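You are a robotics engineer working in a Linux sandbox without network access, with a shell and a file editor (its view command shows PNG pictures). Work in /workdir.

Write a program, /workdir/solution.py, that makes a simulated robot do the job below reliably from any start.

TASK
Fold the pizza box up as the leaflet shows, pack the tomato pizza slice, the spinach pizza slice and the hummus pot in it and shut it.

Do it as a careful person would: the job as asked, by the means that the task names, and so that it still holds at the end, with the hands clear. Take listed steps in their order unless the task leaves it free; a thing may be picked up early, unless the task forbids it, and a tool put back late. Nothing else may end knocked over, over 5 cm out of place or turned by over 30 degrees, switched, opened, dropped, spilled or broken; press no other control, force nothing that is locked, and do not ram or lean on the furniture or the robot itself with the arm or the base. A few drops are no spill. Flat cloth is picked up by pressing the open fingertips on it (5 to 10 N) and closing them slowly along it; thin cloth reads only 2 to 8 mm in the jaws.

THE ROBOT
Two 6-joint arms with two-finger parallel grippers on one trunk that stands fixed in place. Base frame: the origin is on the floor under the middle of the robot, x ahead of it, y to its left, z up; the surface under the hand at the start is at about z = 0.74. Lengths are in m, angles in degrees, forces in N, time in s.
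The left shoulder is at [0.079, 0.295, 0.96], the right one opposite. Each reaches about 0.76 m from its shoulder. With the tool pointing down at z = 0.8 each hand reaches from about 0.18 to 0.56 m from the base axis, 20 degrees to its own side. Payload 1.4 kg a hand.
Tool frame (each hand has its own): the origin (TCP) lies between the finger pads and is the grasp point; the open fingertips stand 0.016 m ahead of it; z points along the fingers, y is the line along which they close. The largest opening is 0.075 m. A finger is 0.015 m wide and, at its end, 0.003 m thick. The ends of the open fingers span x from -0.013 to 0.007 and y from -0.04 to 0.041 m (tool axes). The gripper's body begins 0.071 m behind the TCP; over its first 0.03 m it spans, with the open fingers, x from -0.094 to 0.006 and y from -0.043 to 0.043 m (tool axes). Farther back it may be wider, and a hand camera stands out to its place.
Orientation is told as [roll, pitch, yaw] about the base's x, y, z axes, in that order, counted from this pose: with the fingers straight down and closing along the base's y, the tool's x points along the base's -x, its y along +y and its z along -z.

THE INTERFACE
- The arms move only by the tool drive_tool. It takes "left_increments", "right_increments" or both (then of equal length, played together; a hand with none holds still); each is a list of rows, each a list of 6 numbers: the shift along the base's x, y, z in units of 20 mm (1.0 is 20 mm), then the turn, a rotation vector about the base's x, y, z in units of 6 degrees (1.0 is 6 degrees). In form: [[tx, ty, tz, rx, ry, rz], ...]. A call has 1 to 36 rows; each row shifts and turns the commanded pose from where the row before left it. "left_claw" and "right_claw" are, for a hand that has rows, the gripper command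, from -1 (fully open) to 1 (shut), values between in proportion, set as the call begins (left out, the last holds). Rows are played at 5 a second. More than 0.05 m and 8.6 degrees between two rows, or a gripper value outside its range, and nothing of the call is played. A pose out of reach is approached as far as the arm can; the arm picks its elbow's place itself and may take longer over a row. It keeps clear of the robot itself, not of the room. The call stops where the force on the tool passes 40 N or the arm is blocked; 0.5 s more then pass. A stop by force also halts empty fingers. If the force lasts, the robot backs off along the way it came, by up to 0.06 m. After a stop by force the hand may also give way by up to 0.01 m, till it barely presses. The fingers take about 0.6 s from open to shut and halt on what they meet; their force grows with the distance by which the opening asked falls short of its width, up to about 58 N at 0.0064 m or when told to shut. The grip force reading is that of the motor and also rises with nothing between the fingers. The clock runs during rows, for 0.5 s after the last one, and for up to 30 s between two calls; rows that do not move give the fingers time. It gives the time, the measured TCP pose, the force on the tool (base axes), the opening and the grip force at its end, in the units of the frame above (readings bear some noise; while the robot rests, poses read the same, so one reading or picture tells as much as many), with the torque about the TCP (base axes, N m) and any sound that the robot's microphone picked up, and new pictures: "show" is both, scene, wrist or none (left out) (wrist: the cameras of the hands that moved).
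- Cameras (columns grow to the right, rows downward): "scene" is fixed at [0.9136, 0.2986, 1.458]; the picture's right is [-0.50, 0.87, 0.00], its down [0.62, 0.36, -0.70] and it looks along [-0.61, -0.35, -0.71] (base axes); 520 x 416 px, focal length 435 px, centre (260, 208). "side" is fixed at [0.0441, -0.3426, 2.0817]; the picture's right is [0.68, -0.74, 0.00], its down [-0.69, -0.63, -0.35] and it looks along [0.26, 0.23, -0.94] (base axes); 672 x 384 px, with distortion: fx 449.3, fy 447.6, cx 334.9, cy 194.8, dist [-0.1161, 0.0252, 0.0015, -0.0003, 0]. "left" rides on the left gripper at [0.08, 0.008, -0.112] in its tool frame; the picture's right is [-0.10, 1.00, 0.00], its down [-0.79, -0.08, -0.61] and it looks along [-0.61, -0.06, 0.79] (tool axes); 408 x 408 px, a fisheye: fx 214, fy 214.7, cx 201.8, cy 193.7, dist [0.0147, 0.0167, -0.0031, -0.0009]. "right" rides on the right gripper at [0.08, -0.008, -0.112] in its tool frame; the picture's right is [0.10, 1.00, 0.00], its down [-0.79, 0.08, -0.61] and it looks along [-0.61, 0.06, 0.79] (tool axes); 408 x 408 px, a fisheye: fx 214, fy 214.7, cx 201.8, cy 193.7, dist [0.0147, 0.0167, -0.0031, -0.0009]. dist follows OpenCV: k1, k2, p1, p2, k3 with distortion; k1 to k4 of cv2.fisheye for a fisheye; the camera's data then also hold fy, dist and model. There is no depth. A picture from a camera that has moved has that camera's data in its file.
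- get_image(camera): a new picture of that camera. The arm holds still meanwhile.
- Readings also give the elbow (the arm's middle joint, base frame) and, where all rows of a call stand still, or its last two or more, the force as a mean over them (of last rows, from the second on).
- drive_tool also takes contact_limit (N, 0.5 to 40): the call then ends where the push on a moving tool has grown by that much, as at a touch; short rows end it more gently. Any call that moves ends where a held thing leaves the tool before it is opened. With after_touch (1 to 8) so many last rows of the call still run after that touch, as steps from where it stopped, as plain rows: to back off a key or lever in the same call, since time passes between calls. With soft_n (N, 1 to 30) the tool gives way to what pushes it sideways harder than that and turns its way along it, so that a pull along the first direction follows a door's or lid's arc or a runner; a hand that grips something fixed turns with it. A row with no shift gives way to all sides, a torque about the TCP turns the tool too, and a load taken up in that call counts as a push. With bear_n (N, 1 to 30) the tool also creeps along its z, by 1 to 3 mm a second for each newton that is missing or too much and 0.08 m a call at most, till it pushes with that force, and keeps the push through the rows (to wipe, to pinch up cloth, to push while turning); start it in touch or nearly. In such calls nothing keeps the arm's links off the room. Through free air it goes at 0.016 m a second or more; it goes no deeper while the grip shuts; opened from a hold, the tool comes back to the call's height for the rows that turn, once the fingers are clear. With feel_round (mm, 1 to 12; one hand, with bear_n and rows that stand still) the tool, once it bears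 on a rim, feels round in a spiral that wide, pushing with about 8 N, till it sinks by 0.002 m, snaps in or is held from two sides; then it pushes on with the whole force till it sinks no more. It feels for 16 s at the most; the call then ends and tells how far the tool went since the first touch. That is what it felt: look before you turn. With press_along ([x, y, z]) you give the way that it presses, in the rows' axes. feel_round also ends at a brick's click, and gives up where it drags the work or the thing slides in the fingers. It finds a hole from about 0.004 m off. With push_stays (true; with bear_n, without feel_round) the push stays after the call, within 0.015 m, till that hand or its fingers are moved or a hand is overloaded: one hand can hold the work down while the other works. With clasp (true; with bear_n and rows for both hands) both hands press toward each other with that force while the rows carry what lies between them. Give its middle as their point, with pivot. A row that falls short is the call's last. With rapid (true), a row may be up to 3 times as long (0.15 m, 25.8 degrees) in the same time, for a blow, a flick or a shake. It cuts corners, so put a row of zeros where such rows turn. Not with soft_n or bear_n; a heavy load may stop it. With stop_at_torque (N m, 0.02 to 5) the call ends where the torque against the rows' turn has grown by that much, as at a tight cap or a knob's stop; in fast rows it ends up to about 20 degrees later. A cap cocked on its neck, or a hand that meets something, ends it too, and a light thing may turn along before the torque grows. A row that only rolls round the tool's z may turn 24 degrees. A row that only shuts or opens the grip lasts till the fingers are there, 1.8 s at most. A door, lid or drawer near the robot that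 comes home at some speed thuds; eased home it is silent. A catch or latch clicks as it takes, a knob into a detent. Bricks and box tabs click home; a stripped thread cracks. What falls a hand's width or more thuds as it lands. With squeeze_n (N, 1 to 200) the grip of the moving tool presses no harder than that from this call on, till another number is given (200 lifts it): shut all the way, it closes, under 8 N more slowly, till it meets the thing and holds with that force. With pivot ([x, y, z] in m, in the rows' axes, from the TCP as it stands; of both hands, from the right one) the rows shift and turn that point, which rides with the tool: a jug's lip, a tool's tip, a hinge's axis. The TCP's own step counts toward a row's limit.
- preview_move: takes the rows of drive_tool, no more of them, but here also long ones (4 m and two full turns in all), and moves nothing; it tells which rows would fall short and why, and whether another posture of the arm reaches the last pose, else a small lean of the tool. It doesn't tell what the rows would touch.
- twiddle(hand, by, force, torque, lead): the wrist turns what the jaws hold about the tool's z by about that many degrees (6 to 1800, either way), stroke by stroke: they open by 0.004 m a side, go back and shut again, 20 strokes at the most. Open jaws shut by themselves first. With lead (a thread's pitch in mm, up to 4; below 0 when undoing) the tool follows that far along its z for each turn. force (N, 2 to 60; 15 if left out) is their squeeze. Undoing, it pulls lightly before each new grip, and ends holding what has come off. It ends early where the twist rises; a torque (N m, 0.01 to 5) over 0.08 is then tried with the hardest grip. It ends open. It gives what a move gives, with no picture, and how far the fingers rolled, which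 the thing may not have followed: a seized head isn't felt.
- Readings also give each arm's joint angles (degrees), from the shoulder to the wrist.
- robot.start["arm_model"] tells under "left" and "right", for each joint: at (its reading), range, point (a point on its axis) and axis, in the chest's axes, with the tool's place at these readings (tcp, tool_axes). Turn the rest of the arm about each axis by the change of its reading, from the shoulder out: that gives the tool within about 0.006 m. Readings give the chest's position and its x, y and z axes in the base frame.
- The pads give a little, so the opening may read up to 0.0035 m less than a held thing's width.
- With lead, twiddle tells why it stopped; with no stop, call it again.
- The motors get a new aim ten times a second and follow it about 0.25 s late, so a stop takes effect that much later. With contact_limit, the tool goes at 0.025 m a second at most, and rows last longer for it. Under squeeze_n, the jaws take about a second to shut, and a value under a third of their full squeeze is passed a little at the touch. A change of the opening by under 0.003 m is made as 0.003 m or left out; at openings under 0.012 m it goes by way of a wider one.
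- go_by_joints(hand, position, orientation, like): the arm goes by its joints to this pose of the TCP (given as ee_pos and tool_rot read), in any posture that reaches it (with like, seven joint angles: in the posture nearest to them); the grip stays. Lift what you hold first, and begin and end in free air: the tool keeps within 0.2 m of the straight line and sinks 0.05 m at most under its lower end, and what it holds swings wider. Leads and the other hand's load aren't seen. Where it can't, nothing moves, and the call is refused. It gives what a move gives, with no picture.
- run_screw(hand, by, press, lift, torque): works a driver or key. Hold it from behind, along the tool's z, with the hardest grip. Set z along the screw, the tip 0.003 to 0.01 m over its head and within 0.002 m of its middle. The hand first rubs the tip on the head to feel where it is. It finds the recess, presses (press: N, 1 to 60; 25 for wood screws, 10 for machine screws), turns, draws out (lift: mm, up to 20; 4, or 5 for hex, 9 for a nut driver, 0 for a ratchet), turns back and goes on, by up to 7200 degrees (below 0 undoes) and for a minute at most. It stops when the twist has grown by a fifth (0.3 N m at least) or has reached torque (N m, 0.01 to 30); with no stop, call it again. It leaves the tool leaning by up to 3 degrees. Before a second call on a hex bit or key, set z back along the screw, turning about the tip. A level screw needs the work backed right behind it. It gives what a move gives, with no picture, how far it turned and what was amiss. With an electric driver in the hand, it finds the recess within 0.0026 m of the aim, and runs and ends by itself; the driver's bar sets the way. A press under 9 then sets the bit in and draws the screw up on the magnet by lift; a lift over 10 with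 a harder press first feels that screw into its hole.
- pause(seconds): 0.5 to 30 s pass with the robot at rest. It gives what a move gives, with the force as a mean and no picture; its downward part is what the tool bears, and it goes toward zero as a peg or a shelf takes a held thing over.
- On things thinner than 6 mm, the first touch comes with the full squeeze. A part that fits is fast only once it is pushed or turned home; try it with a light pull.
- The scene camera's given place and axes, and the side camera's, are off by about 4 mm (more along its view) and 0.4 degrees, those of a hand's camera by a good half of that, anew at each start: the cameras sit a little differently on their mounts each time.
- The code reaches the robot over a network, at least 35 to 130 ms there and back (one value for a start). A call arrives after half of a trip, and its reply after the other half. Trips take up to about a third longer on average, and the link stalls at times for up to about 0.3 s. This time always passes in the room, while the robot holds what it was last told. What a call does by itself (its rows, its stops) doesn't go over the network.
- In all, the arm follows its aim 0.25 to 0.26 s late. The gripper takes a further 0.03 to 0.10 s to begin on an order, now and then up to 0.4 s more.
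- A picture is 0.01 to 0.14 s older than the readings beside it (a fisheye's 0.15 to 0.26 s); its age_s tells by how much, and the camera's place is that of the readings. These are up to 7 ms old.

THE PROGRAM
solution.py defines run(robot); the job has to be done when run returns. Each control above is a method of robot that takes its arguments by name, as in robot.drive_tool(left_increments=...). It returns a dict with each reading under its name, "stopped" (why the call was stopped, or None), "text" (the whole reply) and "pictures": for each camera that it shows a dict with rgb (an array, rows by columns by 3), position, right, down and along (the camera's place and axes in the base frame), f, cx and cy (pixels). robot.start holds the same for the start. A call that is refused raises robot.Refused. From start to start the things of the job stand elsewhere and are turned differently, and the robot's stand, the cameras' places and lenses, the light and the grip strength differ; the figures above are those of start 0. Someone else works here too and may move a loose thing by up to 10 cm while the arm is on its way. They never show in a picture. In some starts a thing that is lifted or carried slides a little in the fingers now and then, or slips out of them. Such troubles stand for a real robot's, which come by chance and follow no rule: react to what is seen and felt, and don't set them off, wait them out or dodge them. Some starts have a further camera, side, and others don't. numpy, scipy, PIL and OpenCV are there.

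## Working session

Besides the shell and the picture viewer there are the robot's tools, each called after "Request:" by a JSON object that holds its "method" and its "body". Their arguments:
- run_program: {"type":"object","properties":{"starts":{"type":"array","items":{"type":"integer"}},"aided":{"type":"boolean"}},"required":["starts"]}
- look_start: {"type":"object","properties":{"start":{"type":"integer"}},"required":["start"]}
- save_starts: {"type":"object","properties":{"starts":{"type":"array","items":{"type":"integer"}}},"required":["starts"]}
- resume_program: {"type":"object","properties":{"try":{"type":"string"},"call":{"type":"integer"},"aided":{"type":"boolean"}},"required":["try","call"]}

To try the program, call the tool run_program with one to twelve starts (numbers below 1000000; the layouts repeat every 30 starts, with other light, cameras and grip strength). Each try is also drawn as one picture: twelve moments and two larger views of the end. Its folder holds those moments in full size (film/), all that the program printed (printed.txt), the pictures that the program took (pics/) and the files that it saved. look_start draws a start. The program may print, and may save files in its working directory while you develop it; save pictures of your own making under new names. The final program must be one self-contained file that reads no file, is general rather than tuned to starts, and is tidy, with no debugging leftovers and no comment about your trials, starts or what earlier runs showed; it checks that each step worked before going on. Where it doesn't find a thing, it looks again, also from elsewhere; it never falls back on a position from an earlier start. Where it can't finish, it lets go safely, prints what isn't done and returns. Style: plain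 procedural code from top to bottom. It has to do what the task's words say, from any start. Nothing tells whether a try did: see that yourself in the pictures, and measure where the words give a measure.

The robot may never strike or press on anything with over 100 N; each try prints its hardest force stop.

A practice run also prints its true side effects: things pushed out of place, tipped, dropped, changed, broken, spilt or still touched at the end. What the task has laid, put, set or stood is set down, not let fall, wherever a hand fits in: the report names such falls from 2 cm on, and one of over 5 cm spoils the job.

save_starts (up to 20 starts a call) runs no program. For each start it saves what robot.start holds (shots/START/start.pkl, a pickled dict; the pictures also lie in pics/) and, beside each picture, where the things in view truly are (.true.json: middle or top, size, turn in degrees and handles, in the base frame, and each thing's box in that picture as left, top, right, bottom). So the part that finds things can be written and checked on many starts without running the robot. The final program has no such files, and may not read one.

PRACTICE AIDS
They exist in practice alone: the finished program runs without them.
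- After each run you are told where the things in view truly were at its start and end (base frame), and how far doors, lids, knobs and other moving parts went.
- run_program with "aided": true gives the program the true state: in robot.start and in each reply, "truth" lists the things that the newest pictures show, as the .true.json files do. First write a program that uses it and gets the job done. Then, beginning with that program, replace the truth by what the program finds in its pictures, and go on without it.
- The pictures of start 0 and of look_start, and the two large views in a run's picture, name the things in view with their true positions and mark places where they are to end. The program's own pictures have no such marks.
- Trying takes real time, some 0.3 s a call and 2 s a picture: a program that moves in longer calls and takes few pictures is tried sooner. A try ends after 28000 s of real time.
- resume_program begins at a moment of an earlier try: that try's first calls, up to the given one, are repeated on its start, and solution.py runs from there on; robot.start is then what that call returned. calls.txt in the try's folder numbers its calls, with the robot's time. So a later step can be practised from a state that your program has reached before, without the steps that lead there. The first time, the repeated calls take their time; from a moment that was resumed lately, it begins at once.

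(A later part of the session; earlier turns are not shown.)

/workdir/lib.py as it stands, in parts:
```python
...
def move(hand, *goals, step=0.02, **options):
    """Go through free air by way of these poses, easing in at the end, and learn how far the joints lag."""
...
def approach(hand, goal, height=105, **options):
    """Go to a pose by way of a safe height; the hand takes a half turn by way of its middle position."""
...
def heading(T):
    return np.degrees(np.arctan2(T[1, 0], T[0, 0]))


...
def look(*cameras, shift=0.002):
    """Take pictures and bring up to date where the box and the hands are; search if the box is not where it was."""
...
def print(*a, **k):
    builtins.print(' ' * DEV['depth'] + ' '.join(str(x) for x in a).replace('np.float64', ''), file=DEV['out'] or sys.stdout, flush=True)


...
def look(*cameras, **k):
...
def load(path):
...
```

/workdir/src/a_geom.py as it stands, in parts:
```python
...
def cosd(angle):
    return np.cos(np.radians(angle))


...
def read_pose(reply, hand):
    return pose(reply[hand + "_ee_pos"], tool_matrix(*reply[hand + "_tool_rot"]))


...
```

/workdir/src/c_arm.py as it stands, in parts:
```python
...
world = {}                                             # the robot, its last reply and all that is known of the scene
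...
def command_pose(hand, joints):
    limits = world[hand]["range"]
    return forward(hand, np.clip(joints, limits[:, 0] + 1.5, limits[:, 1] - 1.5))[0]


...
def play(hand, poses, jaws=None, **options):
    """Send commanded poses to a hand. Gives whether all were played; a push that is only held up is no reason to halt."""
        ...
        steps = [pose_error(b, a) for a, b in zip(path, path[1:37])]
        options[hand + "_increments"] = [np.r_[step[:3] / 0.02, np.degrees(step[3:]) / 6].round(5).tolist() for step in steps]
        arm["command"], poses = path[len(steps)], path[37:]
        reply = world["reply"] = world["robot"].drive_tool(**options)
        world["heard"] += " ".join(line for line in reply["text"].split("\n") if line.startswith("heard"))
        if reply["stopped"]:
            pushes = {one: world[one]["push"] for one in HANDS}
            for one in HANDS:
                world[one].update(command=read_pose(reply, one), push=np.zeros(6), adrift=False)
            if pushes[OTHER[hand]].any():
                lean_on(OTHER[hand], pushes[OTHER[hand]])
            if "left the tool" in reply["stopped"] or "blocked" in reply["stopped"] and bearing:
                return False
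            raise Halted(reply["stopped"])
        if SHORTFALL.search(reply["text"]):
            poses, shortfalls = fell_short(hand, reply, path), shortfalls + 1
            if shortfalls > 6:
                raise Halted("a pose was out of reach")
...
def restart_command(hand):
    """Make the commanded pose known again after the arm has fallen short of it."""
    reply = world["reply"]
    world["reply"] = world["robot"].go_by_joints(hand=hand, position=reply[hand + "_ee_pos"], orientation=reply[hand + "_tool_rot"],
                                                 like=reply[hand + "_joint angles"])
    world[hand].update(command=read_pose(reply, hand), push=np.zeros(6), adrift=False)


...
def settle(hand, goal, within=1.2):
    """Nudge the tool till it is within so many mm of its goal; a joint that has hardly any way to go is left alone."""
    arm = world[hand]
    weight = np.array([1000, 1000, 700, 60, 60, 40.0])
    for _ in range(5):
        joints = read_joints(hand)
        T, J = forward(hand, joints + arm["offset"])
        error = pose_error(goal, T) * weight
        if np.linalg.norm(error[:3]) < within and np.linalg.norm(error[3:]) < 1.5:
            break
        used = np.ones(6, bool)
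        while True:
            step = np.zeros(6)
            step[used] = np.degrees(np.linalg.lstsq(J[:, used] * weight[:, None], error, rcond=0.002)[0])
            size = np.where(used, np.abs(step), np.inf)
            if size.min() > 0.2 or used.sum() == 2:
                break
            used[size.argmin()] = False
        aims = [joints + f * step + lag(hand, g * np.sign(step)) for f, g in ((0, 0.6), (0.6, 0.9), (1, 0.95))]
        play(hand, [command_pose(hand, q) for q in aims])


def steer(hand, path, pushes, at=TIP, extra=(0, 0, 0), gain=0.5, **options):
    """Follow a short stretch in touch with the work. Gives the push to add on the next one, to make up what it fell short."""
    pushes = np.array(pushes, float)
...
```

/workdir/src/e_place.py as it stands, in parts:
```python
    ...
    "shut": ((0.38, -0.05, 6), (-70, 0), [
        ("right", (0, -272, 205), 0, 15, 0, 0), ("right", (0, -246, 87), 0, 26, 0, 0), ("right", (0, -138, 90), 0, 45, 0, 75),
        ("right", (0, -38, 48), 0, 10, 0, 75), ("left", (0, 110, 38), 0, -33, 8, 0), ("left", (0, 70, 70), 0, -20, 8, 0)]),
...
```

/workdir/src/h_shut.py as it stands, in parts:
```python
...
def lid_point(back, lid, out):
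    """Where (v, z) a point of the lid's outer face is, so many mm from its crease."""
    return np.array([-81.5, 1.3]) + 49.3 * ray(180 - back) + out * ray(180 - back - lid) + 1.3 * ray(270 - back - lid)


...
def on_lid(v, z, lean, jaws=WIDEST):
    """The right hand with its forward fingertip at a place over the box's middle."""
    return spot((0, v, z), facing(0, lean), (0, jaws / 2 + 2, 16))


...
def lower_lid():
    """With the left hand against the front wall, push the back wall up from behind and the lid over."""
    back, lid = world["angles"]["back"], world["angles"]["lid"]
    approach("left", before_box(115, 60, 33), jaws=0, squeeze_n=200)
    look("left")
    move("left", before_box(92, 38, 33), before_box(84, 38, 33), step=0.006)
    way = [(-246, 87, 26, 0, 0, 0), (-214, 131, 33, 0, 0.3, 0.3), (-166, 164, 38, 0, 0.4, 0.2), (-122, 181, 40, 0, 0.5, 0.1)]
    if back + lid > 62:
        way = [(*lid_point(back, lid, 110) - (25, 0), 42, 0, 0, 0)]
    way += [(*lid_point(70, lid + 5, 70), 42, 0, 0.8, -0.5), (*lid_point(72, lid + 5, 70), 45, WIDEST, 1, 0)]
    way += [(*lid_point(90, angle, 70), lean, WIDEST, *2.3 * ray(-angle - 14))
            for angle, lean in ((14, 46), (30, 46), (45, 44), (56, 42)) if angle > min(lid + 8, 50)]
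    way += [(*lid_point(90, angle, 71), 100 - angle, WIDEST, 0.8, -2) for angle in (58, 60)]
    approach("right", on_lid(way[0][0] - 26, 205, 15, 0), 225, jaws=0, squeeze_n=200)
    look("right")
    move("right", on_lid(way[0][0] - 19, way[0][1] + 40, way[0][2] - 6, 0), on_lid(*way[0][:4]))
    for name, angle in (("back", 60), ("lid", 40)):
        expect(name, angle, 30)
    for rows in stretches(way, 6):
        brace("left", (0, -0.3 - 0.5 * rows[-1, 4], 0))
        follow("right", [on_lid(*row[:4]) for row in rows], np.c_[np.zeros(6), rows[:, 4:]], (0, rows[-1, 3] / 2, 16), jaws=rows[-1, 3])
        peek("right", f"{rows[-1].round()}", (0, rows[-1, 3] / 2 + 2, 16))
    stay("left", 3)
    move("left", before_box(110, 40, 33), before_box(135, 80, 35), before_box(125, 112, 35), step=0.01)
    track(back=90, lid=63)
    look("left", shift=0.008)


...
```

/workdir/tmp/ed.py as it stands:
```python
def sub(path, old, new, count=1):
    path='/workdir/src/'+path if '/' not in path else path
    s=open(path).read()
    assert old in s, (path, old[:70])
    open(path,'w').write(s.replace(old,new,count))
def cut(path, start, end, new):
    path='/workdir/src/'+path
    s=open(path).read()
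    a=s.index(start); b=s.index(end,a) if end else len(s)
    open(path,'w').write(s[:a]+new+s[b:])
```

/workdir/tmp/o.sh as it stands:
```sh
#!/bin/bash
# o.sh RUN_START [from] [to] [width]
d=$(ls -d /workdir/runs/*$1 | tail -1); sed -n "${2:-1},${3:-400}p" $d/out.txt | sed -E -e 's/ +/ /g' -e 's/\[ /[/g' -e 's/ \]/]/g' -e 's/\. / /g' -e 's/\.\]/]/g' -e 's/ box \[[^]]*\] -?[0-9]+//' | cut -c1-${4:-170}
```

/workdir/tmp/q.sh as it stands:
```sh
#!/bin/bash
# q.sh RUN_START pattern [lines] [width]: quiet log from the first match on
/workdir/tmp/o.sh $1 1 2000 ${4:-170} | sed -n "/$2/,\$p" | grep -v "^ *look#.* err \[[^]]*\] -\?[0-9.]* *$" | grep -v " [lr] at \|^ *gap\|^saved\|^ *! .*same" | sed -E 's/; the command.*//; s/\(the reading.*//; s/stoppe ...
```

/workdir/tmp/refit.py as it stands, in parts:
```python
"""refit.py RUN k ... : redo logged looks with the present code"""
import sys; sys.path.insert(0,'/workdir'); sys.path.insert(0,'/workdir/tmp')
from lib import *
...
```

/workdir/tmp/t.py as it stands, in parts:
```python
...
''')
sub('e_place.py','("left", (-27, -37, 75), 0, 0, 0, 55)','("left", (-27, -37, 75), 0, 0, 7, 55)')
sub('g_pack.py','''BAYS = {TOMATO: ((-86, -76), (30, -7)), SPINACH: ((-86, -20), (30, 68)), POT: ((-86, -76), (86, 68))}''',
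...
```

View /workdir/runs/114_start24/film.png

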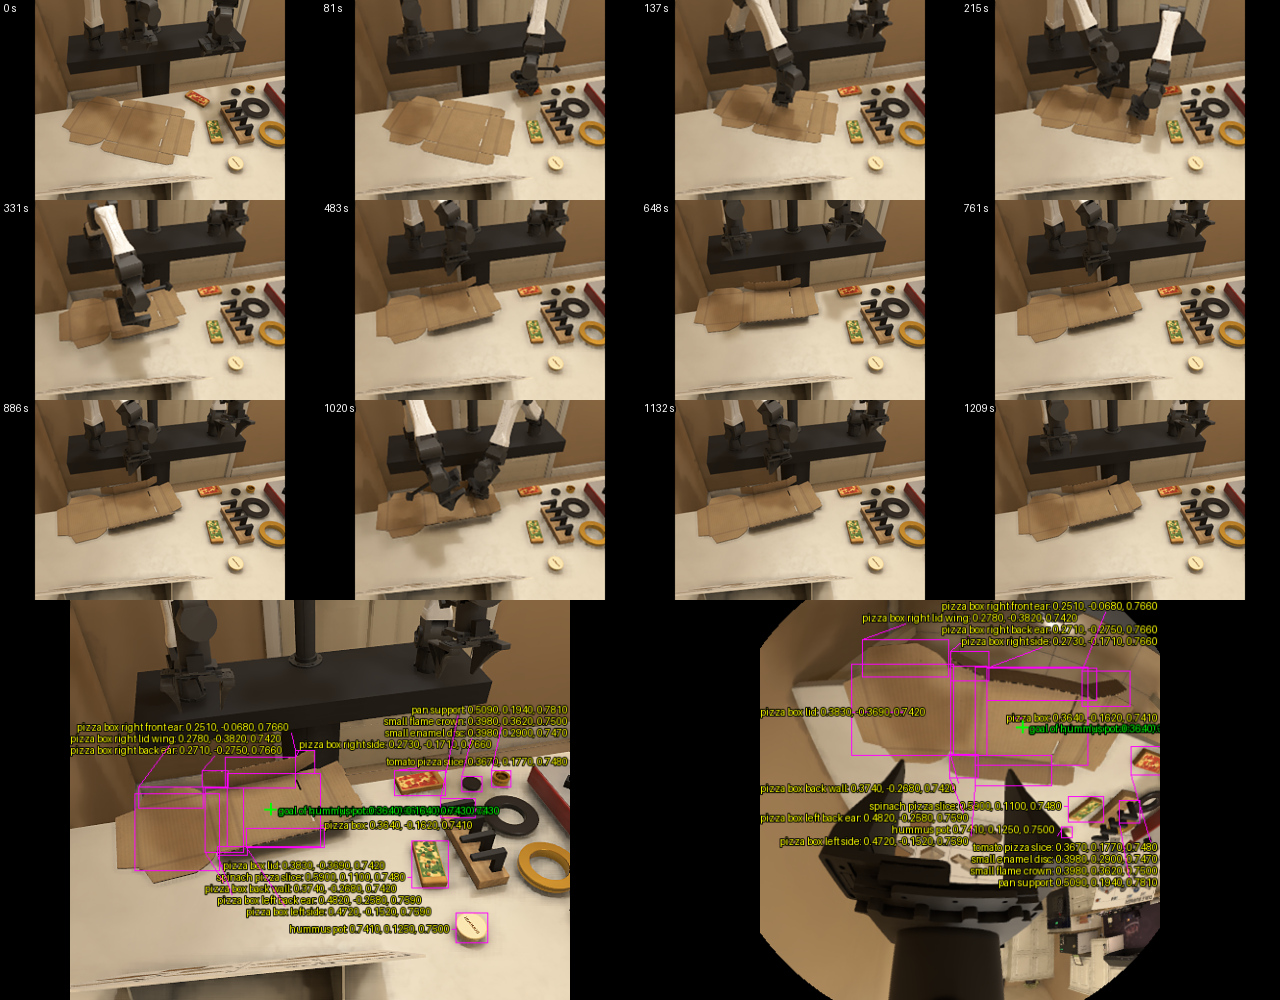

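```bash
cd /workdir && cat tmp/dr.py; python3 tmp/dr.py 114_start24 18 12 | cut -c1-200; python3 - <<'EOF'
import pickle,sys
sys.path.insert(0,'/workdir')
from lib import *
L=pickle.load(open('runs/114_start24/log.pkl','rb'))
for k in range(11,24):
    l=L[k]; print(k,(l['box'][:2,3]*1000).round(),round(heading(l['box'])),'prior',(l['prior']['box'][:2,3]*1000).round(),round(heading(l['prior']['box'])),'true',(l['true_box'][:3,3]*1000).round(), round(l['angles']['near side']),round(l['true_angles']['near side']))
EOF
```

```text
import pickle,sys,numpy as np
np.set_printoptions(suppress=True,precision=1,linewidth=200)
L=pickle.load(open(f'/workdir/runs/{sys.argv[1]}/log.pkl','rb'))
c0=L[int(sys.argv[2])]['call']; print('joints',L[int(sys.argv[2])]['views'][0].get('joints'), L[int(sys.argv[2])]['true_box'][:2,3]*1000, L[int(sys.argv[2])]['box'][:2,3]*1000)
for r in pickle.load(open(f'/workdir/runs/{sys.argv[1]}/drive.pkl','rb')):
    if c0<r['call']<=c0+int(sys.argv[3]):
        print(r['call'],r['hand'][0],'went',(r['went'][:3]*1000).round(1),np.degrees(r['went'][3:]).round(1),'gap',(r['gap']-r['went'][:3]*1000).round(0),'lead',r['lead'],'F',np.array(r['force']),len(r['rows']),r['line'][-1],(r['stopped'] or '')[25:45])
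joints [ 35.4   9.4 129.9  39.   90.4 -60. ] [ 378. -171.] [ 387.  -174.9]
236 r went [  0.    0.5 -59. ] [ 0.1 -0.2 -0.1] gap [11.  4.  8.] lead [-0.9 11.5 -0.2 -9.9 -0.6  0. ] F [-4.5 -2.   1.7] 9 move:846 
237 r went [-0.8 -0.2 -0.7] [-0.   0.1  0. ] gap [5. 2. 9.] lead [-1.   1.5 -4.8  6.4 -1.  -0.1] F [-3.5 -2.5  1.5] 3 settle:875 
238 r went [1.3 1.  0.2] [ 0.2 -0.3 -0.1] gap [ 7.  3. 14.] lead [-0.9 -0.1 -4.8  6.3 -0.9 -0. ] F [-1.  -0.7 -2.8] 3 settle:875 
239 r went [-1.6 -1.2 -1.1] [-0.1  0.2  0.1] gap [ 6.  2. 10.] lead [-1.   1.6 -5.   6.8 -0.9 -0.7] F [-3.7 -1.2  0.4] 3 settle:875 
240 r went [0.1 0.2 0.1] [ 0.1 -0.1 -0. ] gap [ 9.  4. 15.] lead [-0.9 -0.1 -5.1  6.8 -1.  -0.6] F [-0.5 -1.2 -3.3] 3 settle:875 
241 r went [0.6 0.  0.6] [-0.2 -0.1 -0. ] gap [ 6. -0.  9.] lead [-0.9  1.6 -5.4  7.  -0.   0.1] F [-3.9 -2.5  2.2] 3 settle:875 
242 r went [-0.4  0.3  0.2] [-0.   0.1  0.1] gap [ 7.  2. 11.] lead [-0.7  0.6 -4.6  6.2 -0.6 -0.3] F [ 0.2  0.4 -0.1] 7 carry_box:1359 
243 r went [  7.8   6.2 -12. ] [-1.2 -0.3 -0.9] gap [13. 10.  8.] lead [ 0.   5.9 -7.9  3.1  0.1  1.3] F [-4.2 -4.3  4.3] 6 carry_box:1362 
244 r went [0.7 0.7 0.3] [ 0.1 -0.1  0.1] gap [16. 11. 14.] lead [-1.1 -0.2 -5.4  4.9 -1.9 -1.3] F [-2.5  0.5  0. ] 3 settle:875 
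245 r went [-1.5 -1.3 -0.5] [0. 0. 0.] gap [18. 13. 14.] lead [-1.1 -0.1 -5.2  4.8 -1.8 -1.2] F [-2.  -0.7  0.5] 3 settle:875 
246 r went [-0.2 -0.3 -0.3] [0. 0. 0.] gap [18. 13. 15.] lead [-1.1 -0.2 -5.5  4.9 -1.8 -1.3] F [-1.3  0.4  0.4] 3 settle:875 
247 r went [0.5 0.3 0.3] [ 0.  -0.1 -0. ] gap [17. 13. 15.] lead [-1.  -0.2 -5.6  5.1 -1.8 -1.2] F [-1.9 -0.1 -0.1] 3 settle:875 
11 [ 440. -108.] -25 prior [ 440. -108.] -25 true [ 432. -104.  740.] 90 90
12 [ 412. -161.] 5 prior [ 410. -162.] 3 true [ 403. -155.  740.] 90 90
13 [ 411. -160.] 4 prior [ 412. -161.] 5 true [ 403. -155.  740.] 89 90
14 [ 408. -161.] 4 prior [ 411. -160.] 4 true [ 399. -157.  740.] 89 90
15 [ 398. -161.] 6 prior [ 408. -161.] 4 true [ 389. -156.  740.] 90 90
16 [ 396. -162.] 6 prior [ 398. -161.] 6 true [ 389. -160.  740.] 90 90
17 [ 387. -176.] 5 prior [ 395. -171.] 4 true [ 378. -171.  740.] 90 90
18 [ 387. -175.] 5 prior [ 387. -176.] 5 true [ 378. -171.  740.] 90 90
19 [ 383. -175.] 5 prior [ 395. -171.] 4 true [ 374. -170.  740.] 90 90
20 [ 384. -175.] 5 prior [ 383. -175.] 5 true [ 374. -170.  740.] 90 90
21 [ 382. -174.] 4 prior [ 395. -171.] 4 true [ 372. -168.  740.] 90 90
22 [ 382. -174.] 4 prior [ 382. -174.] 4 true [ 372. -168.  740.] 90 90
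23 [ 383. -173.] 3 prior [ 396. -170.] 4 true [ 374. -168.  740.] 89 90
```

```bash
cd /workdir && sed -n 30,61p src/dev.py; python3 - <<'EOF'
import pickle,numpy as np
np.set_printoptions(suppress=True,precision=1,linewidth=200)
D=pickle.load(open('/workdir/runs/114_start24/drive.pkl','rb'))
s=[r for r in D if r['stopped']]
print(s[0]['stopped']); print(s[0].keys())
for r in D:
    if 150<r['call']<=222 and (r['stopped'] or r['line'][-1].split(':')[0] in('move','settle')):
        print(r['call'],r['hand'][0],'went',(r['went'][:3]*1000).round(0),'gap',(r['gap']-r['went'][:3]*1000).round(0),'lead',r['lead'],len(r['rows']),r['line'][-1],(r['stopped'] or '')[25:45])
EOF
```

```text
class Spy:
    def __init__(self, robot):
        self.robot, self.start, self.Refused = robot, robot.start, robot.Refused

    def __getattr__(self, name):
        def call(**k):
            before = world.get('reply')
            reply = getattr(self.robot, name)(**k)
            take_truth(reply)
            if name == 'drive_tool':
                for h in HANDS:
                    if h + '_increments' in k:
                        rows = np.array(k[h + '_increments'])
                        gap = pose_error(world[h]['command'], read_pose(before, h))
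                        q = np.array(before[h + '_joint angles'])[JOINTS]
                        rec = dict(call=ncall(), hand=h, gap=gap[:3] * 1000, turn=np.degrees(gap[3:]), lead=solve(h, world[h]['command'], q)[0] - q, rows=rows,
                                   went=pose_error(read_pose(reply, h), read_pose(before, h)), stopped=reply.get('stopped'), force=reply[h + '_force'], push=world[h]['push'].copy(),
                                   line=[f'{f.name}:{f.lineno}' for f in traceback.extract_stack()[-7:-1] if f.name not in ('g', 'play', 'follow')], dt=reply['t'] - before['t'])
                        DEV.setdefault('drive', []).append(rec)
                        if reply.get('stopped'):
                            print('gap', rec['gap'], 'turn', rec['turn'], 'lead', rec['lead'], 'steps', (np.linalg.norm(rows[:, :3], axis=1) * 20).round(0), rec['line'][-2:])
            if reply.get('stopped'):
                print('STOPPED', reply['stopped'][:90])
            for l in reply.get('text', '').split('\n'):
                if 'reach' in l or 'itself' in l or 'clear' in l or l.startswith('heard'):
                    print('NOTE', l[:170])
            return reply
        return call


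stopped in row 5 (right hand): the arm was blocked (hand on something outside); the commanded pose is now the measured one
dict_keys(['call', 'hand', 'gap', 'turn', 'lead', 'rows', 'went', 'stopped', 'force', 'push', 'line', 'dt'])
156 r went [3. 2. 4.] gap [-81. -28. -61.] lead [ 0.8  1.9 10.3 -0.8  3.6 -2.6] 5 first_lift:1450 and): the arm was bl
160 r went [11.  1. 50.] gap [ 3.  0. -2.] lead [ -3.   23.1 -66.4  80.5  -7.9  -1. ] 14 move:846 
161 r went [ -5.   1. -37.] gap [ 0.  0. -9.] lead [ 0.3  2.1  6.6 -8.3 -0.1  0.7] 10 move:846 
163 r went [ -3.   1. -17.] gap [-1.  1. -7.] lead [ 0.3  0.9  3.9 -5.1 -0.1  0.3] 7 move:846 
164 r went [ 1. -0.  1.] gap [11.  3. 15.] lead [ 0.  -2.1  0.1 -1.4 -0.   0.8] 3 settle:875 
165 r went [0. 0. 0.] gap [11.  2. 15.] lead [ 0.1 -1.9  0.  -1.2 -0.   0. ] 3 settle:875 
166 r went [0. 0. 0.] gap [10.  3. 15.] lead [ 0.1 -2.   0.  -1.2 -0.   0.1] 3 settle:875 
167 r went [-0. -0.  0.] gap [11.  3. 15.] lead [ 0.1 -1.9 -0.  -1.2  0.   0.1] 3 settle:875 
168 r went [ 1. -0.  0.] gap [14.  4. 17.] lead [ 0.1 -1.9 -0.7 -1.2  0.   0.8] 3 settle:875 
169 r went [ -1.   0. -13.] gap [ -2.   0. -10.] lead [ 0.1  2.   1.7 -3.5  0.   0.3] 9 move:846 
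178 r went [4. 2. 6.] gap [-89. -31. -62.] lead [ 0.8  1.4 11.3 -0.4  4.1 -1. ] 5 first_lift:1450 and): the arm was bl
179 r went [-1. -2.  3.] gap [-94. -31. -66.] lead [-0.5  3.6  4.6 12.4  1.7 -2.3] 6 first_lift:1450 and): the arm was bl
181 r went [1. 1. 6.] gap [-89. -28. -67.] lead [ 1.   1.8 12.4 -2.3  3.4 -1.1] 5 first_lift:1450 and): the arm was bl
183 r went [3. 4. 8.] gap [-100.  -30.  -86.] lead [ 1.1  5.7  9.2  1.2  2.2 -2.4] 5 first_lift:1450 and): the arm was bl
184 r went [4. 1. 5.] gap [-109.  -31.  -92.] lead [ 0.1  5.8  3.4 16.   0.3 -1.3] 6 first_lift:1450 and): the arm was bl
188 r went [12.  1. 47.] gap [7. 1. 4.] lead [ -3.6  22.  -73.2  96.2  -9.1  -1. ] 16 move:846 
189 r went [-127.  153.  -41.] gap [ 2. -2. -4.] lead [ 27.2   4.8   1.5  -8.1   2.2 -62.3] 27 move:846 
193 r went [-19.  -4. -18.] gap [ 7.  2. -5.] lead [ 0.4  0.5  4.9 -4.7 -1.4 -0.3] 7 move:846 
194 r went [ 2. -1.  0.] gap [17. 10.  9.] lead [-1.5 -0.3 -2.3 -1.4 -2.2 -0.7] 3 settle:875 
195 r went [0. 0. 0.] gap [17. 10.  9.] lead [-1.2 -0.3 -2.1 -1.5 -2.   0. ] 3 settle:875 
196 r went [0. 0. 0.] gap [17. 10.  9.] lead [-1.2 -0.3 -2.2 -1.3 -2.   0. ] 3 settle:875 
197 r went [0. 0. 0.] gap [17. 10.  9.] lead [-1.2 -0.3 -2.2 -1.3 -2.   0. ] 3 settle:875 
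198 r went [0. 0. 0.] gap [17. 10.  9.] lead [-1.2 -0.3 -2.2 -1.3 -2.   0. ] 3 settle:875 
199 r went [-0.  0. -1.] gap [14.  8. -9.] lead [-1.2  2.1 -2.1 -2.5 -2.   0.1] 8 move:846 
213 r went [ 2.  3. 39.] gap [6. 3. 3.] lead [ 13.2  12.7 -46.4  57.1  39.7   8.5] 15 move:846 
214 r went [ -72. -170.   14.] gap [4. 0. 4.] lead [ -6.1 -38.8  58.8 -21.1  -4.  -95.7] 25 move:846 
216 r went [ -5.  -2. -61.] gap [ 3. -1.  4.] lead [-1.2 10.5  2.2 -9.6 -1.6 -1.6] 9 move:846 
217 r went [ 1.  0. -0.] gap [6. 1. 8.] lead [-1.1  1.8 -5.3  6.6 -1.  -1.1] 3 settle:875 
218 r went [-1. -1. -1.] gap [6. 1. 9.] lead [-1.1  1.8 -5.3  6.9 -1.  -0.9] 3 settle:875 
219 r went [-1. -0.  0.] gap [7. 2. 9.] lead [-1.1  1.7 -5.5  7.1 -1.  -0.9] 3 settle:875 
220 r went [1. 0. 0.] gap [6. 1. 9.] lead [-1.1  1.7 -5.5  7.  -1.  -0.8] 3 settle:875 
221 r went [ 1.  0. -0.] gap [6. 2. 9.] lead [-1.1  1.7 -5.4  7.  -1.  -0.8] 3 settle:875 
```

```bash
cd /workdir && python3 - <<'EOF'
import sys; sys.path.insert(0,'/workdir/tmp')
from ed import *
sub('c_arm.py','''                world[one].update(command=read_pose(reply, one), push=np.zeros(6), adrift=False)
''','''                world[one].update(command=read_pose(reply, one), push=np.zeros(6), adrift=True)
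''')
sub('c_arm.py','''        play(hand, [command_pose(hand, q) for q in aims])

''','''        play(hand, [command_pose(hand, q) for q in aims])
    else:
        arm["adrift"] |= np.linalg.norm(error[:3]) > 4

''')
sub('c_arm.py','''    """Make the commanded pose known again after the arm has fallen short of it."""
    reply = world["reply"]
    world["reply"] = world["robot"].go_by_joints(hand=hand, position=reply[hand + "_ee_pos"], orientation=reply[hand + "_tool_rot"],
                                                 like=reply[hand + "_joint angles"])
    world[hand].update(command=read_pose(reply, hand), push=np.zeros(6), adrift=False)
''','''    """Make the commanded pose known again after the arm has stopped or fallen short of it."""
    reply = world["reply"]
    with suppress(world["robot"].Refused):
        world["reply"] = world["robot"].go_by_joints(hand=hand, position=reply[hand + "_ee_pos"], orientation=reply[hand + "_tool_rot"],
                                                     like=reply[hand + "_joint angles"])
        world[hand].update(command=read_pose(reply, hand), push=np.zeros(6), adrift=False)
''')
EOF
sed -n 1,14p src/a_geom.py; cat tmp/refit.py; sed -n '/^def expect/,/^def take_view/p' src/*.py | head -50; cat build.py
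```

```text
import re
from itertools import product

import numpy as np
import cv2
from scipy.optimize import lsq_linear
from scipy.sparse.csgraph import dijkstra
from scipy.spatial import cKDTree
from scipy.spatial.transform import Rotation


# ---------------------------------------------------------------- poses

def unit(v):
"""refit.py RUN k ... : redo logged looks with the present code"""
import sys; sys.path.insert(0,'/workdir'); sys.path.insert(0,'/workdir/tmp')
from lib import *
import lib, show
def redo(l, edit=None):
    p=l['prior']; world.update(box=p['box'],angles=dict(p['angles']),doubts=dict(p['doubts']),play=dict(p['play']),cameras=p['cameras'])
    if edit: edit()
    n=len(l['views']); views=[fat(v) for v in l['given'][:n]]
    t=time.time(); box,angles,share=lib.fit_state(views,world['box'],l['kw'].get('shift',.002))
    E=inverse(l['true_box'])@box
    off={abbr(k):f"{angles[k]:.0f}/{v:.0f}" for k,v in l['true_angles'].items() if abs(angles[k]-v)>3 and k not in('top','inner')}
    print(f"{share:.2f} err {(E[:2,3]*1000).round(0)} {heading(E):.1f} {off} {time.time()-t:.1f}s")
    return views,box,angles
if __name__=='__main__':
    ims=[]
    for a in sys.argv[1:]:
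        if '_' in a: L=pickle.load(open(f'/workdir/runs/{a}/log.pkl','rb')); continue
        views,box,angles=redo(L[int(a)]); ims+=[show.draw(v,box,angles) for v in views]
    show.sheet(ims)
def expect(name, angle, doubt):
    """Note the angle that a crease should have now, for the next look to check."""
    world["angles"][name], world["doubts"][name], world["play"][name] = float(angle), doubt, 2.0


def track(**angles):
    """Note the angles that the hands hold these creases at, so nearly that the next look only has to adjust them."""
    for name, angle in angles.items():
        world["angles"][name], world["play"][name] = float(angle), 1.5 if name == "back" else 4.0
        world["doubts"].pop(name, None)


def front_bend():
    """How far the inner wall is turned over against the front wall."""
    return world["angles"]["top"] + world["angles"]["inner"]


def best_angles(views, box, angles, name):
    """Try all angles of a crease that is in doubt; those of the front and back walls go together with the bend above."""
    def rated(tries, index, reach):
        surprise = np.array([sum((one[key] - world["angles"][key]) ** 2 for key in one) for one in tries]) / world["doubts"][name] ** 2
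        return scan_angles(views, box, [{**angles, **one} for one in tries], index, reach) - np.minimum(4, surprise / 2)

    def refined(one):
        spread = {**dict.fromkeys(HINGES, 0.1), **dict.fromkeys(one, 6.0)}
        found = fit_box([dict(view) for view in views], box, {**angles, **one}, [1e-4] * 3 + [0.01] * 3, spread, (8, 6, 4, 2))[1]
        return {key: found[key] for key in one}

    behind = [ear for ear in HINGES if ear.endswith(name + " ear")]
    index = EDGES[edges_moved_by([name, *behind]) & ~edges_moved_by({"flap"} & set(world["doubts"]) - {name})]
    if name not in ("front", "back"):
        ears = [key for key in world["doubts"] if PANELS[key][0] == name and " ear" in key]
        steps = np.arange(-60 if " ear" in name else 0, np.clip(world["angles"][name] + 1.4 * world["doubts"][name], 100, 150), 2.0)
        tries = [{name: angle, **dict.fromkeys(ears, bend)} for bend in (0, -10, -20, -32)[:4 if ears else 1] for angle in steps]
        return tries[np.argmax(np.convolve(np.pad(rated(tries, index, 1.5), 1, "edge"), [1, 2, 1], "valid"))]
    best = []
    for walls in np.arange(0, 108, 3.0).reshape(-1, 4):
        tries = [{"front": wall, "top": bend / 2, "inner": bend / 2} if name == "front" else {"back": wall, "lid": bend / 2}
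                 for wall in walls[walls < 97] for bend in np.arange(0, 196, 6.0) if name == "back" or bend < front_bend() + 100]
        best.append(refined(tries[np.argmax(rated(tries, index[::2], 3.0))]))
    return best[np.argmax(rated(best, index, 1.5))]


def fit_state(views, box, shift):
    """The box's pose and angles that fit the views best, and the share of its edges that are found with them."""
    def trial(start):
        copies = [dict(view) for view in views]
        return share_found(copies, *fit_box(copies, start, angles, box_spread, world["play"], (14, 9, 6, 4, 3), sure)[:2], sure)

    angles, doubts = dict(world["angles"]), world["doubts"]
#!/usr/bin/env python3
"""build.py            -> solution.py is the final program
   build.py 'code'     -> the final program + src/dev.py, whose run() executes the code given"""
import re, sys, glob, os
parts = sorted(glob.glob('/workdir/src/[a-z]_*.py'))
text = ''
for p in parts:
    s = re.sub(r'^from [a-z]_\w+ import \*\n+', '', open(p).read(), flags=re.M)
    text += s.rstrip('\n') + '\n\n\n'
text = text.rstrip('\n') + '\n'
open('/workdir/final.py', 'w').write(text)
dev = open('/workdir/src/dev.py').read()
open('/workdir/lib.py', 'w').write(text + '\n\n' + dev)
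if len(sys.argv) > 1:
    body = sys.argv[1] if sys.argv[1] != '-' else sys.stdin.read()
    text += '\n\n' + dev + '\n\ndef script():\n' + ''.join('    ' + l + '\n' for l in body.strip('\n').split('\n')) + '\n\nrun = dev_run\n'
open('/workdir/solution.py', 'w').write(text)
compile(text, 'solution.py', 'exec')
print(len(open('/workdir/final.py').read().split('\n')), 'lines')
```

```bash
cd /workdir && python3 - <<'EOF'
import sys; sys.path.insert(0,'/workdir/tmp')
from ed import *
sub('a_geom.py','import re\n','import re\nfrom contextlib import suppress\n')
sub('h_shut.py','''    way = [(-246, 87, 26, 0, 0, 0), (-214, 131, 33, 0, 0.3, 0.3), (-166, 164, 38, 0, 0.4, 0.2), (-122, 181, 40, 0, 0.5, 0.1)]
    if back + lid > 62:
        way = [(*lid_point(back, lid, 110) - (25, 0), 42, 0, 0, 0)]
''','''    end = lid_point(back, lid, 153.4)
    way = [(-214, 131, 33, 0, 0.3, 0.3), (-166, 164, 38, 0, 0.4, 0.2), (-122, 181, 40, 0, 0.5, 0.1)]
    way = [(*end - (5, 36), 26, 0, 0, 0)] + [row for row in way if row[0] > end[0] + 5]
    if back + lid > 62:
        way = [(*lid_point(back, lid, 110) - (25, 0), 42, 0, 0, 0)]
''')
sub('h_shut.py','''    approach("right", on_lid(way[0][0] - 26, 205, 15, 0), 225, jaws=0, squeeze_n=200)
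    look("right")
    move("right", on_lid(way[0][0] - 19, way[0][1] + 40, way[0][2] - 6, 0), on_lid(*way[0][:4]))
''','''    behind = min(way[0][0] - 19, end[0] - 40 * cosd(back + lid + world["angles"]["flap"]) - 22)
    approach("right", on_lid(behind - 4, 205, 15, 0), 225, jaws=0, squeeze_n=200)
    look("right")
    move("right", on_lid(behind, way[0][1] + 30, way[0][2] - 6, 0), on_lid(*way[0][:4]))
''')
sub('e_place.py','''("right", (0, -272, 205), 0, 15, 0, 0), ("right", (0, -246, 87), 0, 26, 0, 0),''','''("right", (0, -285, 205), 0, 15, 0, 0), ("right", (0, -280, 105), 0, 20, 0, 0),''')
EOF
./build.py - < tmp/all.txt; tmp/q.sh 114_start3 "> pack_next" 70 150
```

```text
2381 lines
> pack_next 
 station pack 0.360 -0.050 6 cost 1, here 15
 > carry_box 
 > fetch tomato pizza slice
 grip 16.3 [281.6 155.9] -110 0
 > pick tomato pizza slice 0
 rise -2.1
 rise -1.1
 touch 0.5 after 1
 > put tomato pizza slice 0
 in hand [21.9 3] 0.55 was 0.9 to [-27 -37]
 touch 6.2 after 1
 look#57 left 0.73err [9 -5] -0.9 OFF {nbe: 90/85}
 t [-34.1 -36.9] -88
 look#58 left 0.76err [7 -4] -1.1 OFF {nbe: 91/85, fbe: 90/85}
 touch 6.4 after 1
 > lay_aside tomato pizza slice 0
 aside [345 130] -30 19.0
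 touch 9.6 after 1
 rise 2.1
 food#8 tomato 1.20 err [1 5] -1
 look#59 left 0.84 the box has been moved
 ! Halted the box has been moved
> clear_hands 
look#60 left,right,scene,side 0.92err [5 -2] 0.4 {back: 34} 
> pack_next 
 station pack 0.360 -0.050 6 cost 1, here 380
 > carry_box 
 > fetch tomato pizza slice
 grip 22.9 [344.8 128.4] -31 7
 > pick tomato pizza slice 7
 rise 2.2
 rise 2.0
 touch 2.7 after 1
 > put tomato pizza slice 7
 in hand [0.3 2.3] 0.7 was 0.0 to [-27 -37]
 touch 1.7 after 1
 t [-27.5 -34] -90
> pack_next 
 > fetch spinach pizza slice
 grip 15.7 [481.4 99.3] 76 7
 > pick spinach pizza slice 7
 rise -2.4
 rise -0.9
 touch -0.9 after 1
 > put spinach pizza slice 7
 in hand [1.3 3] 0.82 was 1.1 to [-27 29]
 touch 4.5 after 1
 t [-27 -35.2] -90
 s [-25.3 28.8] -90
> pack_next 
 > fetch hummus pot
 grip 17.1 [543.2 355] -75 23
 > pick hummus pot 23
 food#18 hummus 0.41 MISSED err [-6 35]
 food#19 hummus 0.47 MISSED err [-403 -332]
 food#20 hummus 0.39 MISSED err [-379 -182]
 food#21 hummus 0.53 MISSED err [5 2]
 food#22 hummus 0.42 MISSED err [-380 -184]
 food#23 hummus 0.46 MISSED err [-313 -406]
 ! NotDone the hummus pot was not found
NOT DONE the hummus pot was not found
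> clear_hands 
end: call 729 t 1359.8 real 916 s cpu 69 s
```

```bash
cd /workdir && tmp/o.sh 114_start3 1 3000 150 | sed -n '/> put tomato/,/! Halted/p' | cut -c1-150 | head -24;  tmp/o.sh 114_start3 1 3000 150 | grep "hummus" | head; cat tmp/fshow.py | head -40; sed -n '/^FOOD_SIZE/,$p' src/b_track.py
```

```text
 > put tomato pizza slice 0
 look#56 left 0.78 corr [0 2 -0] err [2 -2] -0.4 
 in hand [21.9 3] 0.55 was 0.9 to [-27 -37]
 touch 6.2 after 1
 (box [349 -53] 7) set 6.2 l at [-47.8 -38.9 9.8] F [0 0 -1.5] w 41.0/3 {back: 36}
 look#57 left 0.73 corr [0 -1 2] err [9 -5] -0.9 OFF {nbe: 90/85}
 t [-34.1 -36.9] -88
 look#58 left 0.76 corr [1 1 -0] err [7 -4] -1.1 OFF {nbe: 91/85, fbe: 90/85}
 touch 6.4 after 1
 (box [348 -56] 7) shut l at [-48.6 -36.9 11] F [0 0 0] w 44.2/3 
 set 14.8 l at [-43.8 -38.2 18.4] F [0 0 0] w 39.0/6 
 set 14.9 l at [-45.7 -38.5 18.5] F [0 0 0] w 39.0/6 
 set 14.6 l at [-51.2 -37.8 18.2] F [0 0 0] w 39.0/6 
 (box [342 -56] 7) set 14.7 l at [-57.2 -38.3 18.3] F [0 0 0] w 39.0/6 
 > lay_aside tomato pizza slice 0
 aside [345 130] -30 19.0
 touch 9.6 after 1
 (box [338 -8] -8) set 9.6 l at [3.4 186.4 10.6] F [0 0 -1.5] w 39.0/6 
 rise 2.1
 food#8 tomato 1.20 err [1 5] -1
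 look#59 left 0.84 the box has been moved
 ! Halted the box has been moved
 > put tomato pizza slice 7
 look#63 left 0.83 corr [3 2 -3] err [4 -4] 0.5 
 food#2 hummus 0.60 err [-73 142]
 > fetch hummus pot
 > pick hummus pot 23
 food#18 hummus 0.41 MISSED err [-6 35]
 food#19 hummus 0.47 MISSED err [-403 -332]
 food#20 hummus 0.39 MISSED err [-379 -182]
 food#21 hummus 0.53 MISSED err [5 2]
 food#22 hummus 0.42 MISSED err [-380 -184]
 food#23 hummus 0.46 MISSED err [-313 -406]
 ! NotDone the hummus pot was not found
"""fshow.py RUN k... : logged food finds with the fitted (green) outline"""
import sys; sys.path.insert(0,'/workdir'); sys.path.insert(0,'/workdir/tmp')
from lib import *
import show
ims=[]
for a in sys.argv[1:]:
    if '_' in a: L=pickle.load(open(f'/workdir/runs/{a}/food.pkl','rb')); continue
    l=L[int(a)]; v=l['views'][0]
    im=cv2.resize(v['picture']['rgb'],None,fx=2,fy=2,interpolation=cv2.INTER_CUBIC).copy()
    for p in project(v['picture'],apply(inverse(v['pose']),food_rim(l['name'],l['T'])[:24 if l['name']==POT else 80])): cv2.circle(im,tuple(((p+.5)*2-.5).round().astype(int).tolist()),1,(0,255,0),-1)
    cv2.putText(im,f"{a} {l['score']:.2f}",(10,40),0,1.2,(255,255,255),2)
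    print(a,l['name'][:3],round(l['score'],2),(l['T'][:2,3]*1000).round(0), l['true'] and l['true']['centre'], 'cam',(v['pose'][:3,3]*1000).round(0))
    ims.append(im)
show.sheet(ims,3 if len(ims)!=8 else 4,460 if len(ims)<7 else 380)
FOOD_SIZE = {TOMATO: mm(48, 104, 16), SPINACH: mm(48, 104, 16), POT: mm(52, 52, 21)}
RING = np.array([[cosd(a), sind(a), 0] for a in range(0, 360, 15)])


def ramp(value, low, high):
    return np.clip((value - low) / (high - low), 0, 1)


def slice_scorer(view, name, gap):
    """Rates places by how well a rectangle of topping, of this slice's colour, and the bread under it end where they should."""
    red, yellow = view["shade"][..., 0] - view["shade"][..., 1], view["shade"][..., 1] - view["shade"][..., 2]
    sauce = ramp(red, 0.42, 0.58) * ramp(red - yellow, -0.15, 0.05) if name == TOMATO else ramp(-red, -0.04, 0.08) * ramp(yellow, 0.2, 0.35)
    topping = np.maximum(sauce, ramp(-red, -0.24, -0.14) * ramp(yellow, 0.3, 0.42))
    rim = [(s * 21.5, y, 0, s, 0, 0) for s in (-1, 1) for y in np.linspace(-44, 32, 10)]
    rim = np.array(rim + [(x, y, 0, 0, s, 0) for s, y in ((-1, -50), (1, 39)) for x in np.linspace(-15, 15, 5)])
    within, beyond = (rim[:, :3] / 1000 + s * gap * rim[:, 3:] for s in (-1, 1))
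    middle = np.array([(x, y, 0) for x in (-12, 0, 12) for y in np.linspace(-42, 32, 9)]) / 1000
    ends = [np.array([(x / 1000, s * y, z) for x in (-14, 0, 14) for s in (-1, 1)])
            for y, z in ((0.052 - gap, 0), (0.052 + gap, 0), (0.052 + gap, -0.016))]
    cheese = ramp(-red, -0.42, -0.28) * ramp(yellow, 0.3, 0.42)

    def score(places, R):
        def at(image, points):
            return seen_at(view, image, places + points @ R.T)
        border = (at(topping, within) * (1 - at(topping, beyond))).mean(1)
        colours = ramp(at(sauce, middle).mean(1), 0.03, 0.25) * ramp(at(cheese, middle).mean(1), -0.05, 0.08)
        on, *off = (at(view["brown"], points) for points in ends)
        return (0.72 * border + 0.28 * ramp(on - np.minimum(*off), 0.08, 0.28).mean(1)) * colours
    return score


def pot_scorer(view, name, gap):
    """Rates places by how well an even cream disc, brighter or yellower than what is round it, with a word on it, shows there."""
    bright = view["shade"][..., :2].mean(2)
    red, yellow = view["shade"][..., 0] - view["shade"][..., 1], view["shade"][..., 1] - view["shade"][..., 2]
    cream = ramp(bright, -1.0, -0.7) * ramp(-red, -0.2, -0.14) * ramp(-yellow, -0.42, -0.33)
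    cream *= np.maximum(ramp(yellow, 0.03, 0.11), 0.2 + 0.8 * ramp(bright, -0.05, 0.05))
    within, beyond, word = RING * (0.026 - gap), RING * (0.026 + gap), np.vstack([RING[::3] * 0.004, RING[::2] * 0.009])

    def score(places, R):
        def at(image, points):
            return seen_at(view, image, places + points @ R.T)
        lid = at(bright, within)
        step = lid - at(bright, beyond)
        rim = ramp(np.maximum(0, step) + 2 * np.maximum(0, at(yellow, within) - at(yellow, beyond)), 0.01, 0.18) * ramp(step, -0.26, -0.12)
        even = ramp(-np.median(np.abs(lid - at(bright, RING * 0.015)), 1), -0.11, -0.06)
        middle = at(bright, word).mean(1)
        darker = ramp(np.percentile(lid, 75, axis=1) - middle, -0.02, 0.04) * ramp(middle - np.median(lid, 1), -0.55, -0.35)
        return ((rim * at(cream, within)).mean(1) * even * (0.3 + 0.7 * darker)) ** 1.6
    return score


def near_pot_scorer(view, name, gap):
    """Rates places near by how well the colour changes across the rims of the pot's lid and foot, in light or shade."""
    red, yellow = view["shade"][..., 0] - view["shade"][..., 1], view["shade"][..., 1] - view["shade"][..., 2]
    bright = view["shade"][..., :2].mean(2)
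    colour, glare = np.dstack([yellow, 0.25 * bright]), ramp(bright, -0.1, 0.1)
    cream = np.maximum(glare, ramp(yellow, 0.0, 0.06)) * ramp(-yellow, -0.5, -0.4) * ramp(-red, -0.24, -0.18)

    def score(places, R):
        def at(image, points):
            return seen_at(view, image, places + points @ R.T)
        front = RING[RING @ R.T @ unit((view["pose"][:3, 3] - places.mean((0, 1))) * [1, 1, 0]) > 0.6]
        within, beyond = (np.vstack([RING * (0.026 + d), front * (0.02 + d) - [0, 0, 0.021]]) for d in (-gap, gap))
        rim = ramp(np.linalg.norm(at(colour, within) - at(colour, beyond), axis=2), 0.02, 0.12)
        even = ramp(-np.median(np.abs(at(yellow, within[:len(RING)]) - at(yellow, RING * 0.013)), 1), -0.09, -0.045)
        return (rim.mean(1) * even * at(cream, RING * 0.018).mean(1)) ** 1.7
    return score


def fit_lid(view, T):
    """The place of the pot's lid, close by: its size in the picture tells the distance better than the table does."""
    shade = np.log(cv2.GaussianBlur(view["picture"]["rgb"].astype(np.float32), (0, 0), 0.7) + 10)
    colour = np.dstack([shade[..., 1] - shade[..., 2], 0.25 * shade[..., :2].mean(2)])
    rim, back = np.array([[cosd(a), sind(a), 0] for a in range(0, 360, 6)]) * 0.0255, inverse(view["pose"])
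    prior, moved = np.eye(3) / 0.005 ** 2, np.zeros(3)
    for reach in (4, 3, 2, 2):
        point = apply(T, rim) + moved
        pixel, ahead = project(view["picture"], apply(back, np.stack([point, point + np.cross(T[:3, 2], rim @ T[:3, :3].T) / 50])))
        normal = (ahead - pixel)[:, ::-1] * [-1, 1] / np.linalg.norm(ahead - pixel, axis=1)[:, None]
        steps = np.arange(-reach - 1, reach + 1.01, 0.25)
        line = pixel[:, None] + steps[None, :, None] * normal[:, None]
        change = np.linalg.norm(sample(colour, line[:, 8:]) - sample(colour, line[:, :-8]), axis=2)
        error, J, step = steps[4:-4][change.argmax(1)], pixel_slopes(view["picture"], back, point, normal)[1], np.zeros(3)
        for _ in range(4):
            weight = 0.3 * (change.max(1) > 0.02) * sample(view["free"], line).min(1) / (0.25 + (error - J @ step) ** 2)
            step = np.linalg.solve(J.T @ (J * weight[:, None]) + prior, J.T @ (weight * error) - prior @ moved)
        moved += step
    return pose(moved * [1, 1, 0]) @ T


def rise_of(view, name, T):
    """By how many mm a piece close by is higher than thought, judged by its size in the picture."""
    eye, rises = view["pose"][:3, 3], np.arange(-21, 28, 3)
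    score, spins = (near_pot_scorer(view, name, 0.002), [0]) if name == POT else (slice_scorer(view, name, 0.002), [-2, 0, 2])
    scores = np.array([best_places(score, pose((eye - T[:3, 3]) * rise / 1000 / (eye[2] - T[2, 3])) @ T, 0.006, 0.001, spins)[0][0] for rise in rises])
    return np.average(rises, weights=np.exp(scores / 0.03)) if scores.max() > 0.6 else 0.0


def search_food(views, name, T, reach, spin):
    """The best place for a piece of food within a reach and a turn of this one, and how well it shows there (0 to 1 a view)."""
    distance = np.linalg.norm(views[0]["pose"][:3, 3] - T[:3, 3])

    def scorer(gap):
        rater = slice_scorer if name != POT else near_pot_scorer if reach < 0.05 and distance < 0.25 else pot_scorer
        scores = [rater(view, name, gap) for view in views]
        return lambda places, R: sum(score(places, R) for score in scores)

    def spins(most, step):
        return [0] if name == POT else np.arange(-most, most + 0.1, step)

    fine = scorer(0.004)
    rough = best_places(scorer(0.007), T, reach, 0.008, spins(spin, 15), 4)
    score, T = max((best_places(fine, T, 0.008, 0.002, spins(9, 3))[0] for _, T in rough), key=lambda p: p[0])
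    T = best_places(scorer(0.002), T, 0.003, 0.00075, spins(3, 1))[0][1]
    return fit_lid(views[0], T) if name == POT and reach < 0.05 and distance < 0.15 else T, score
```

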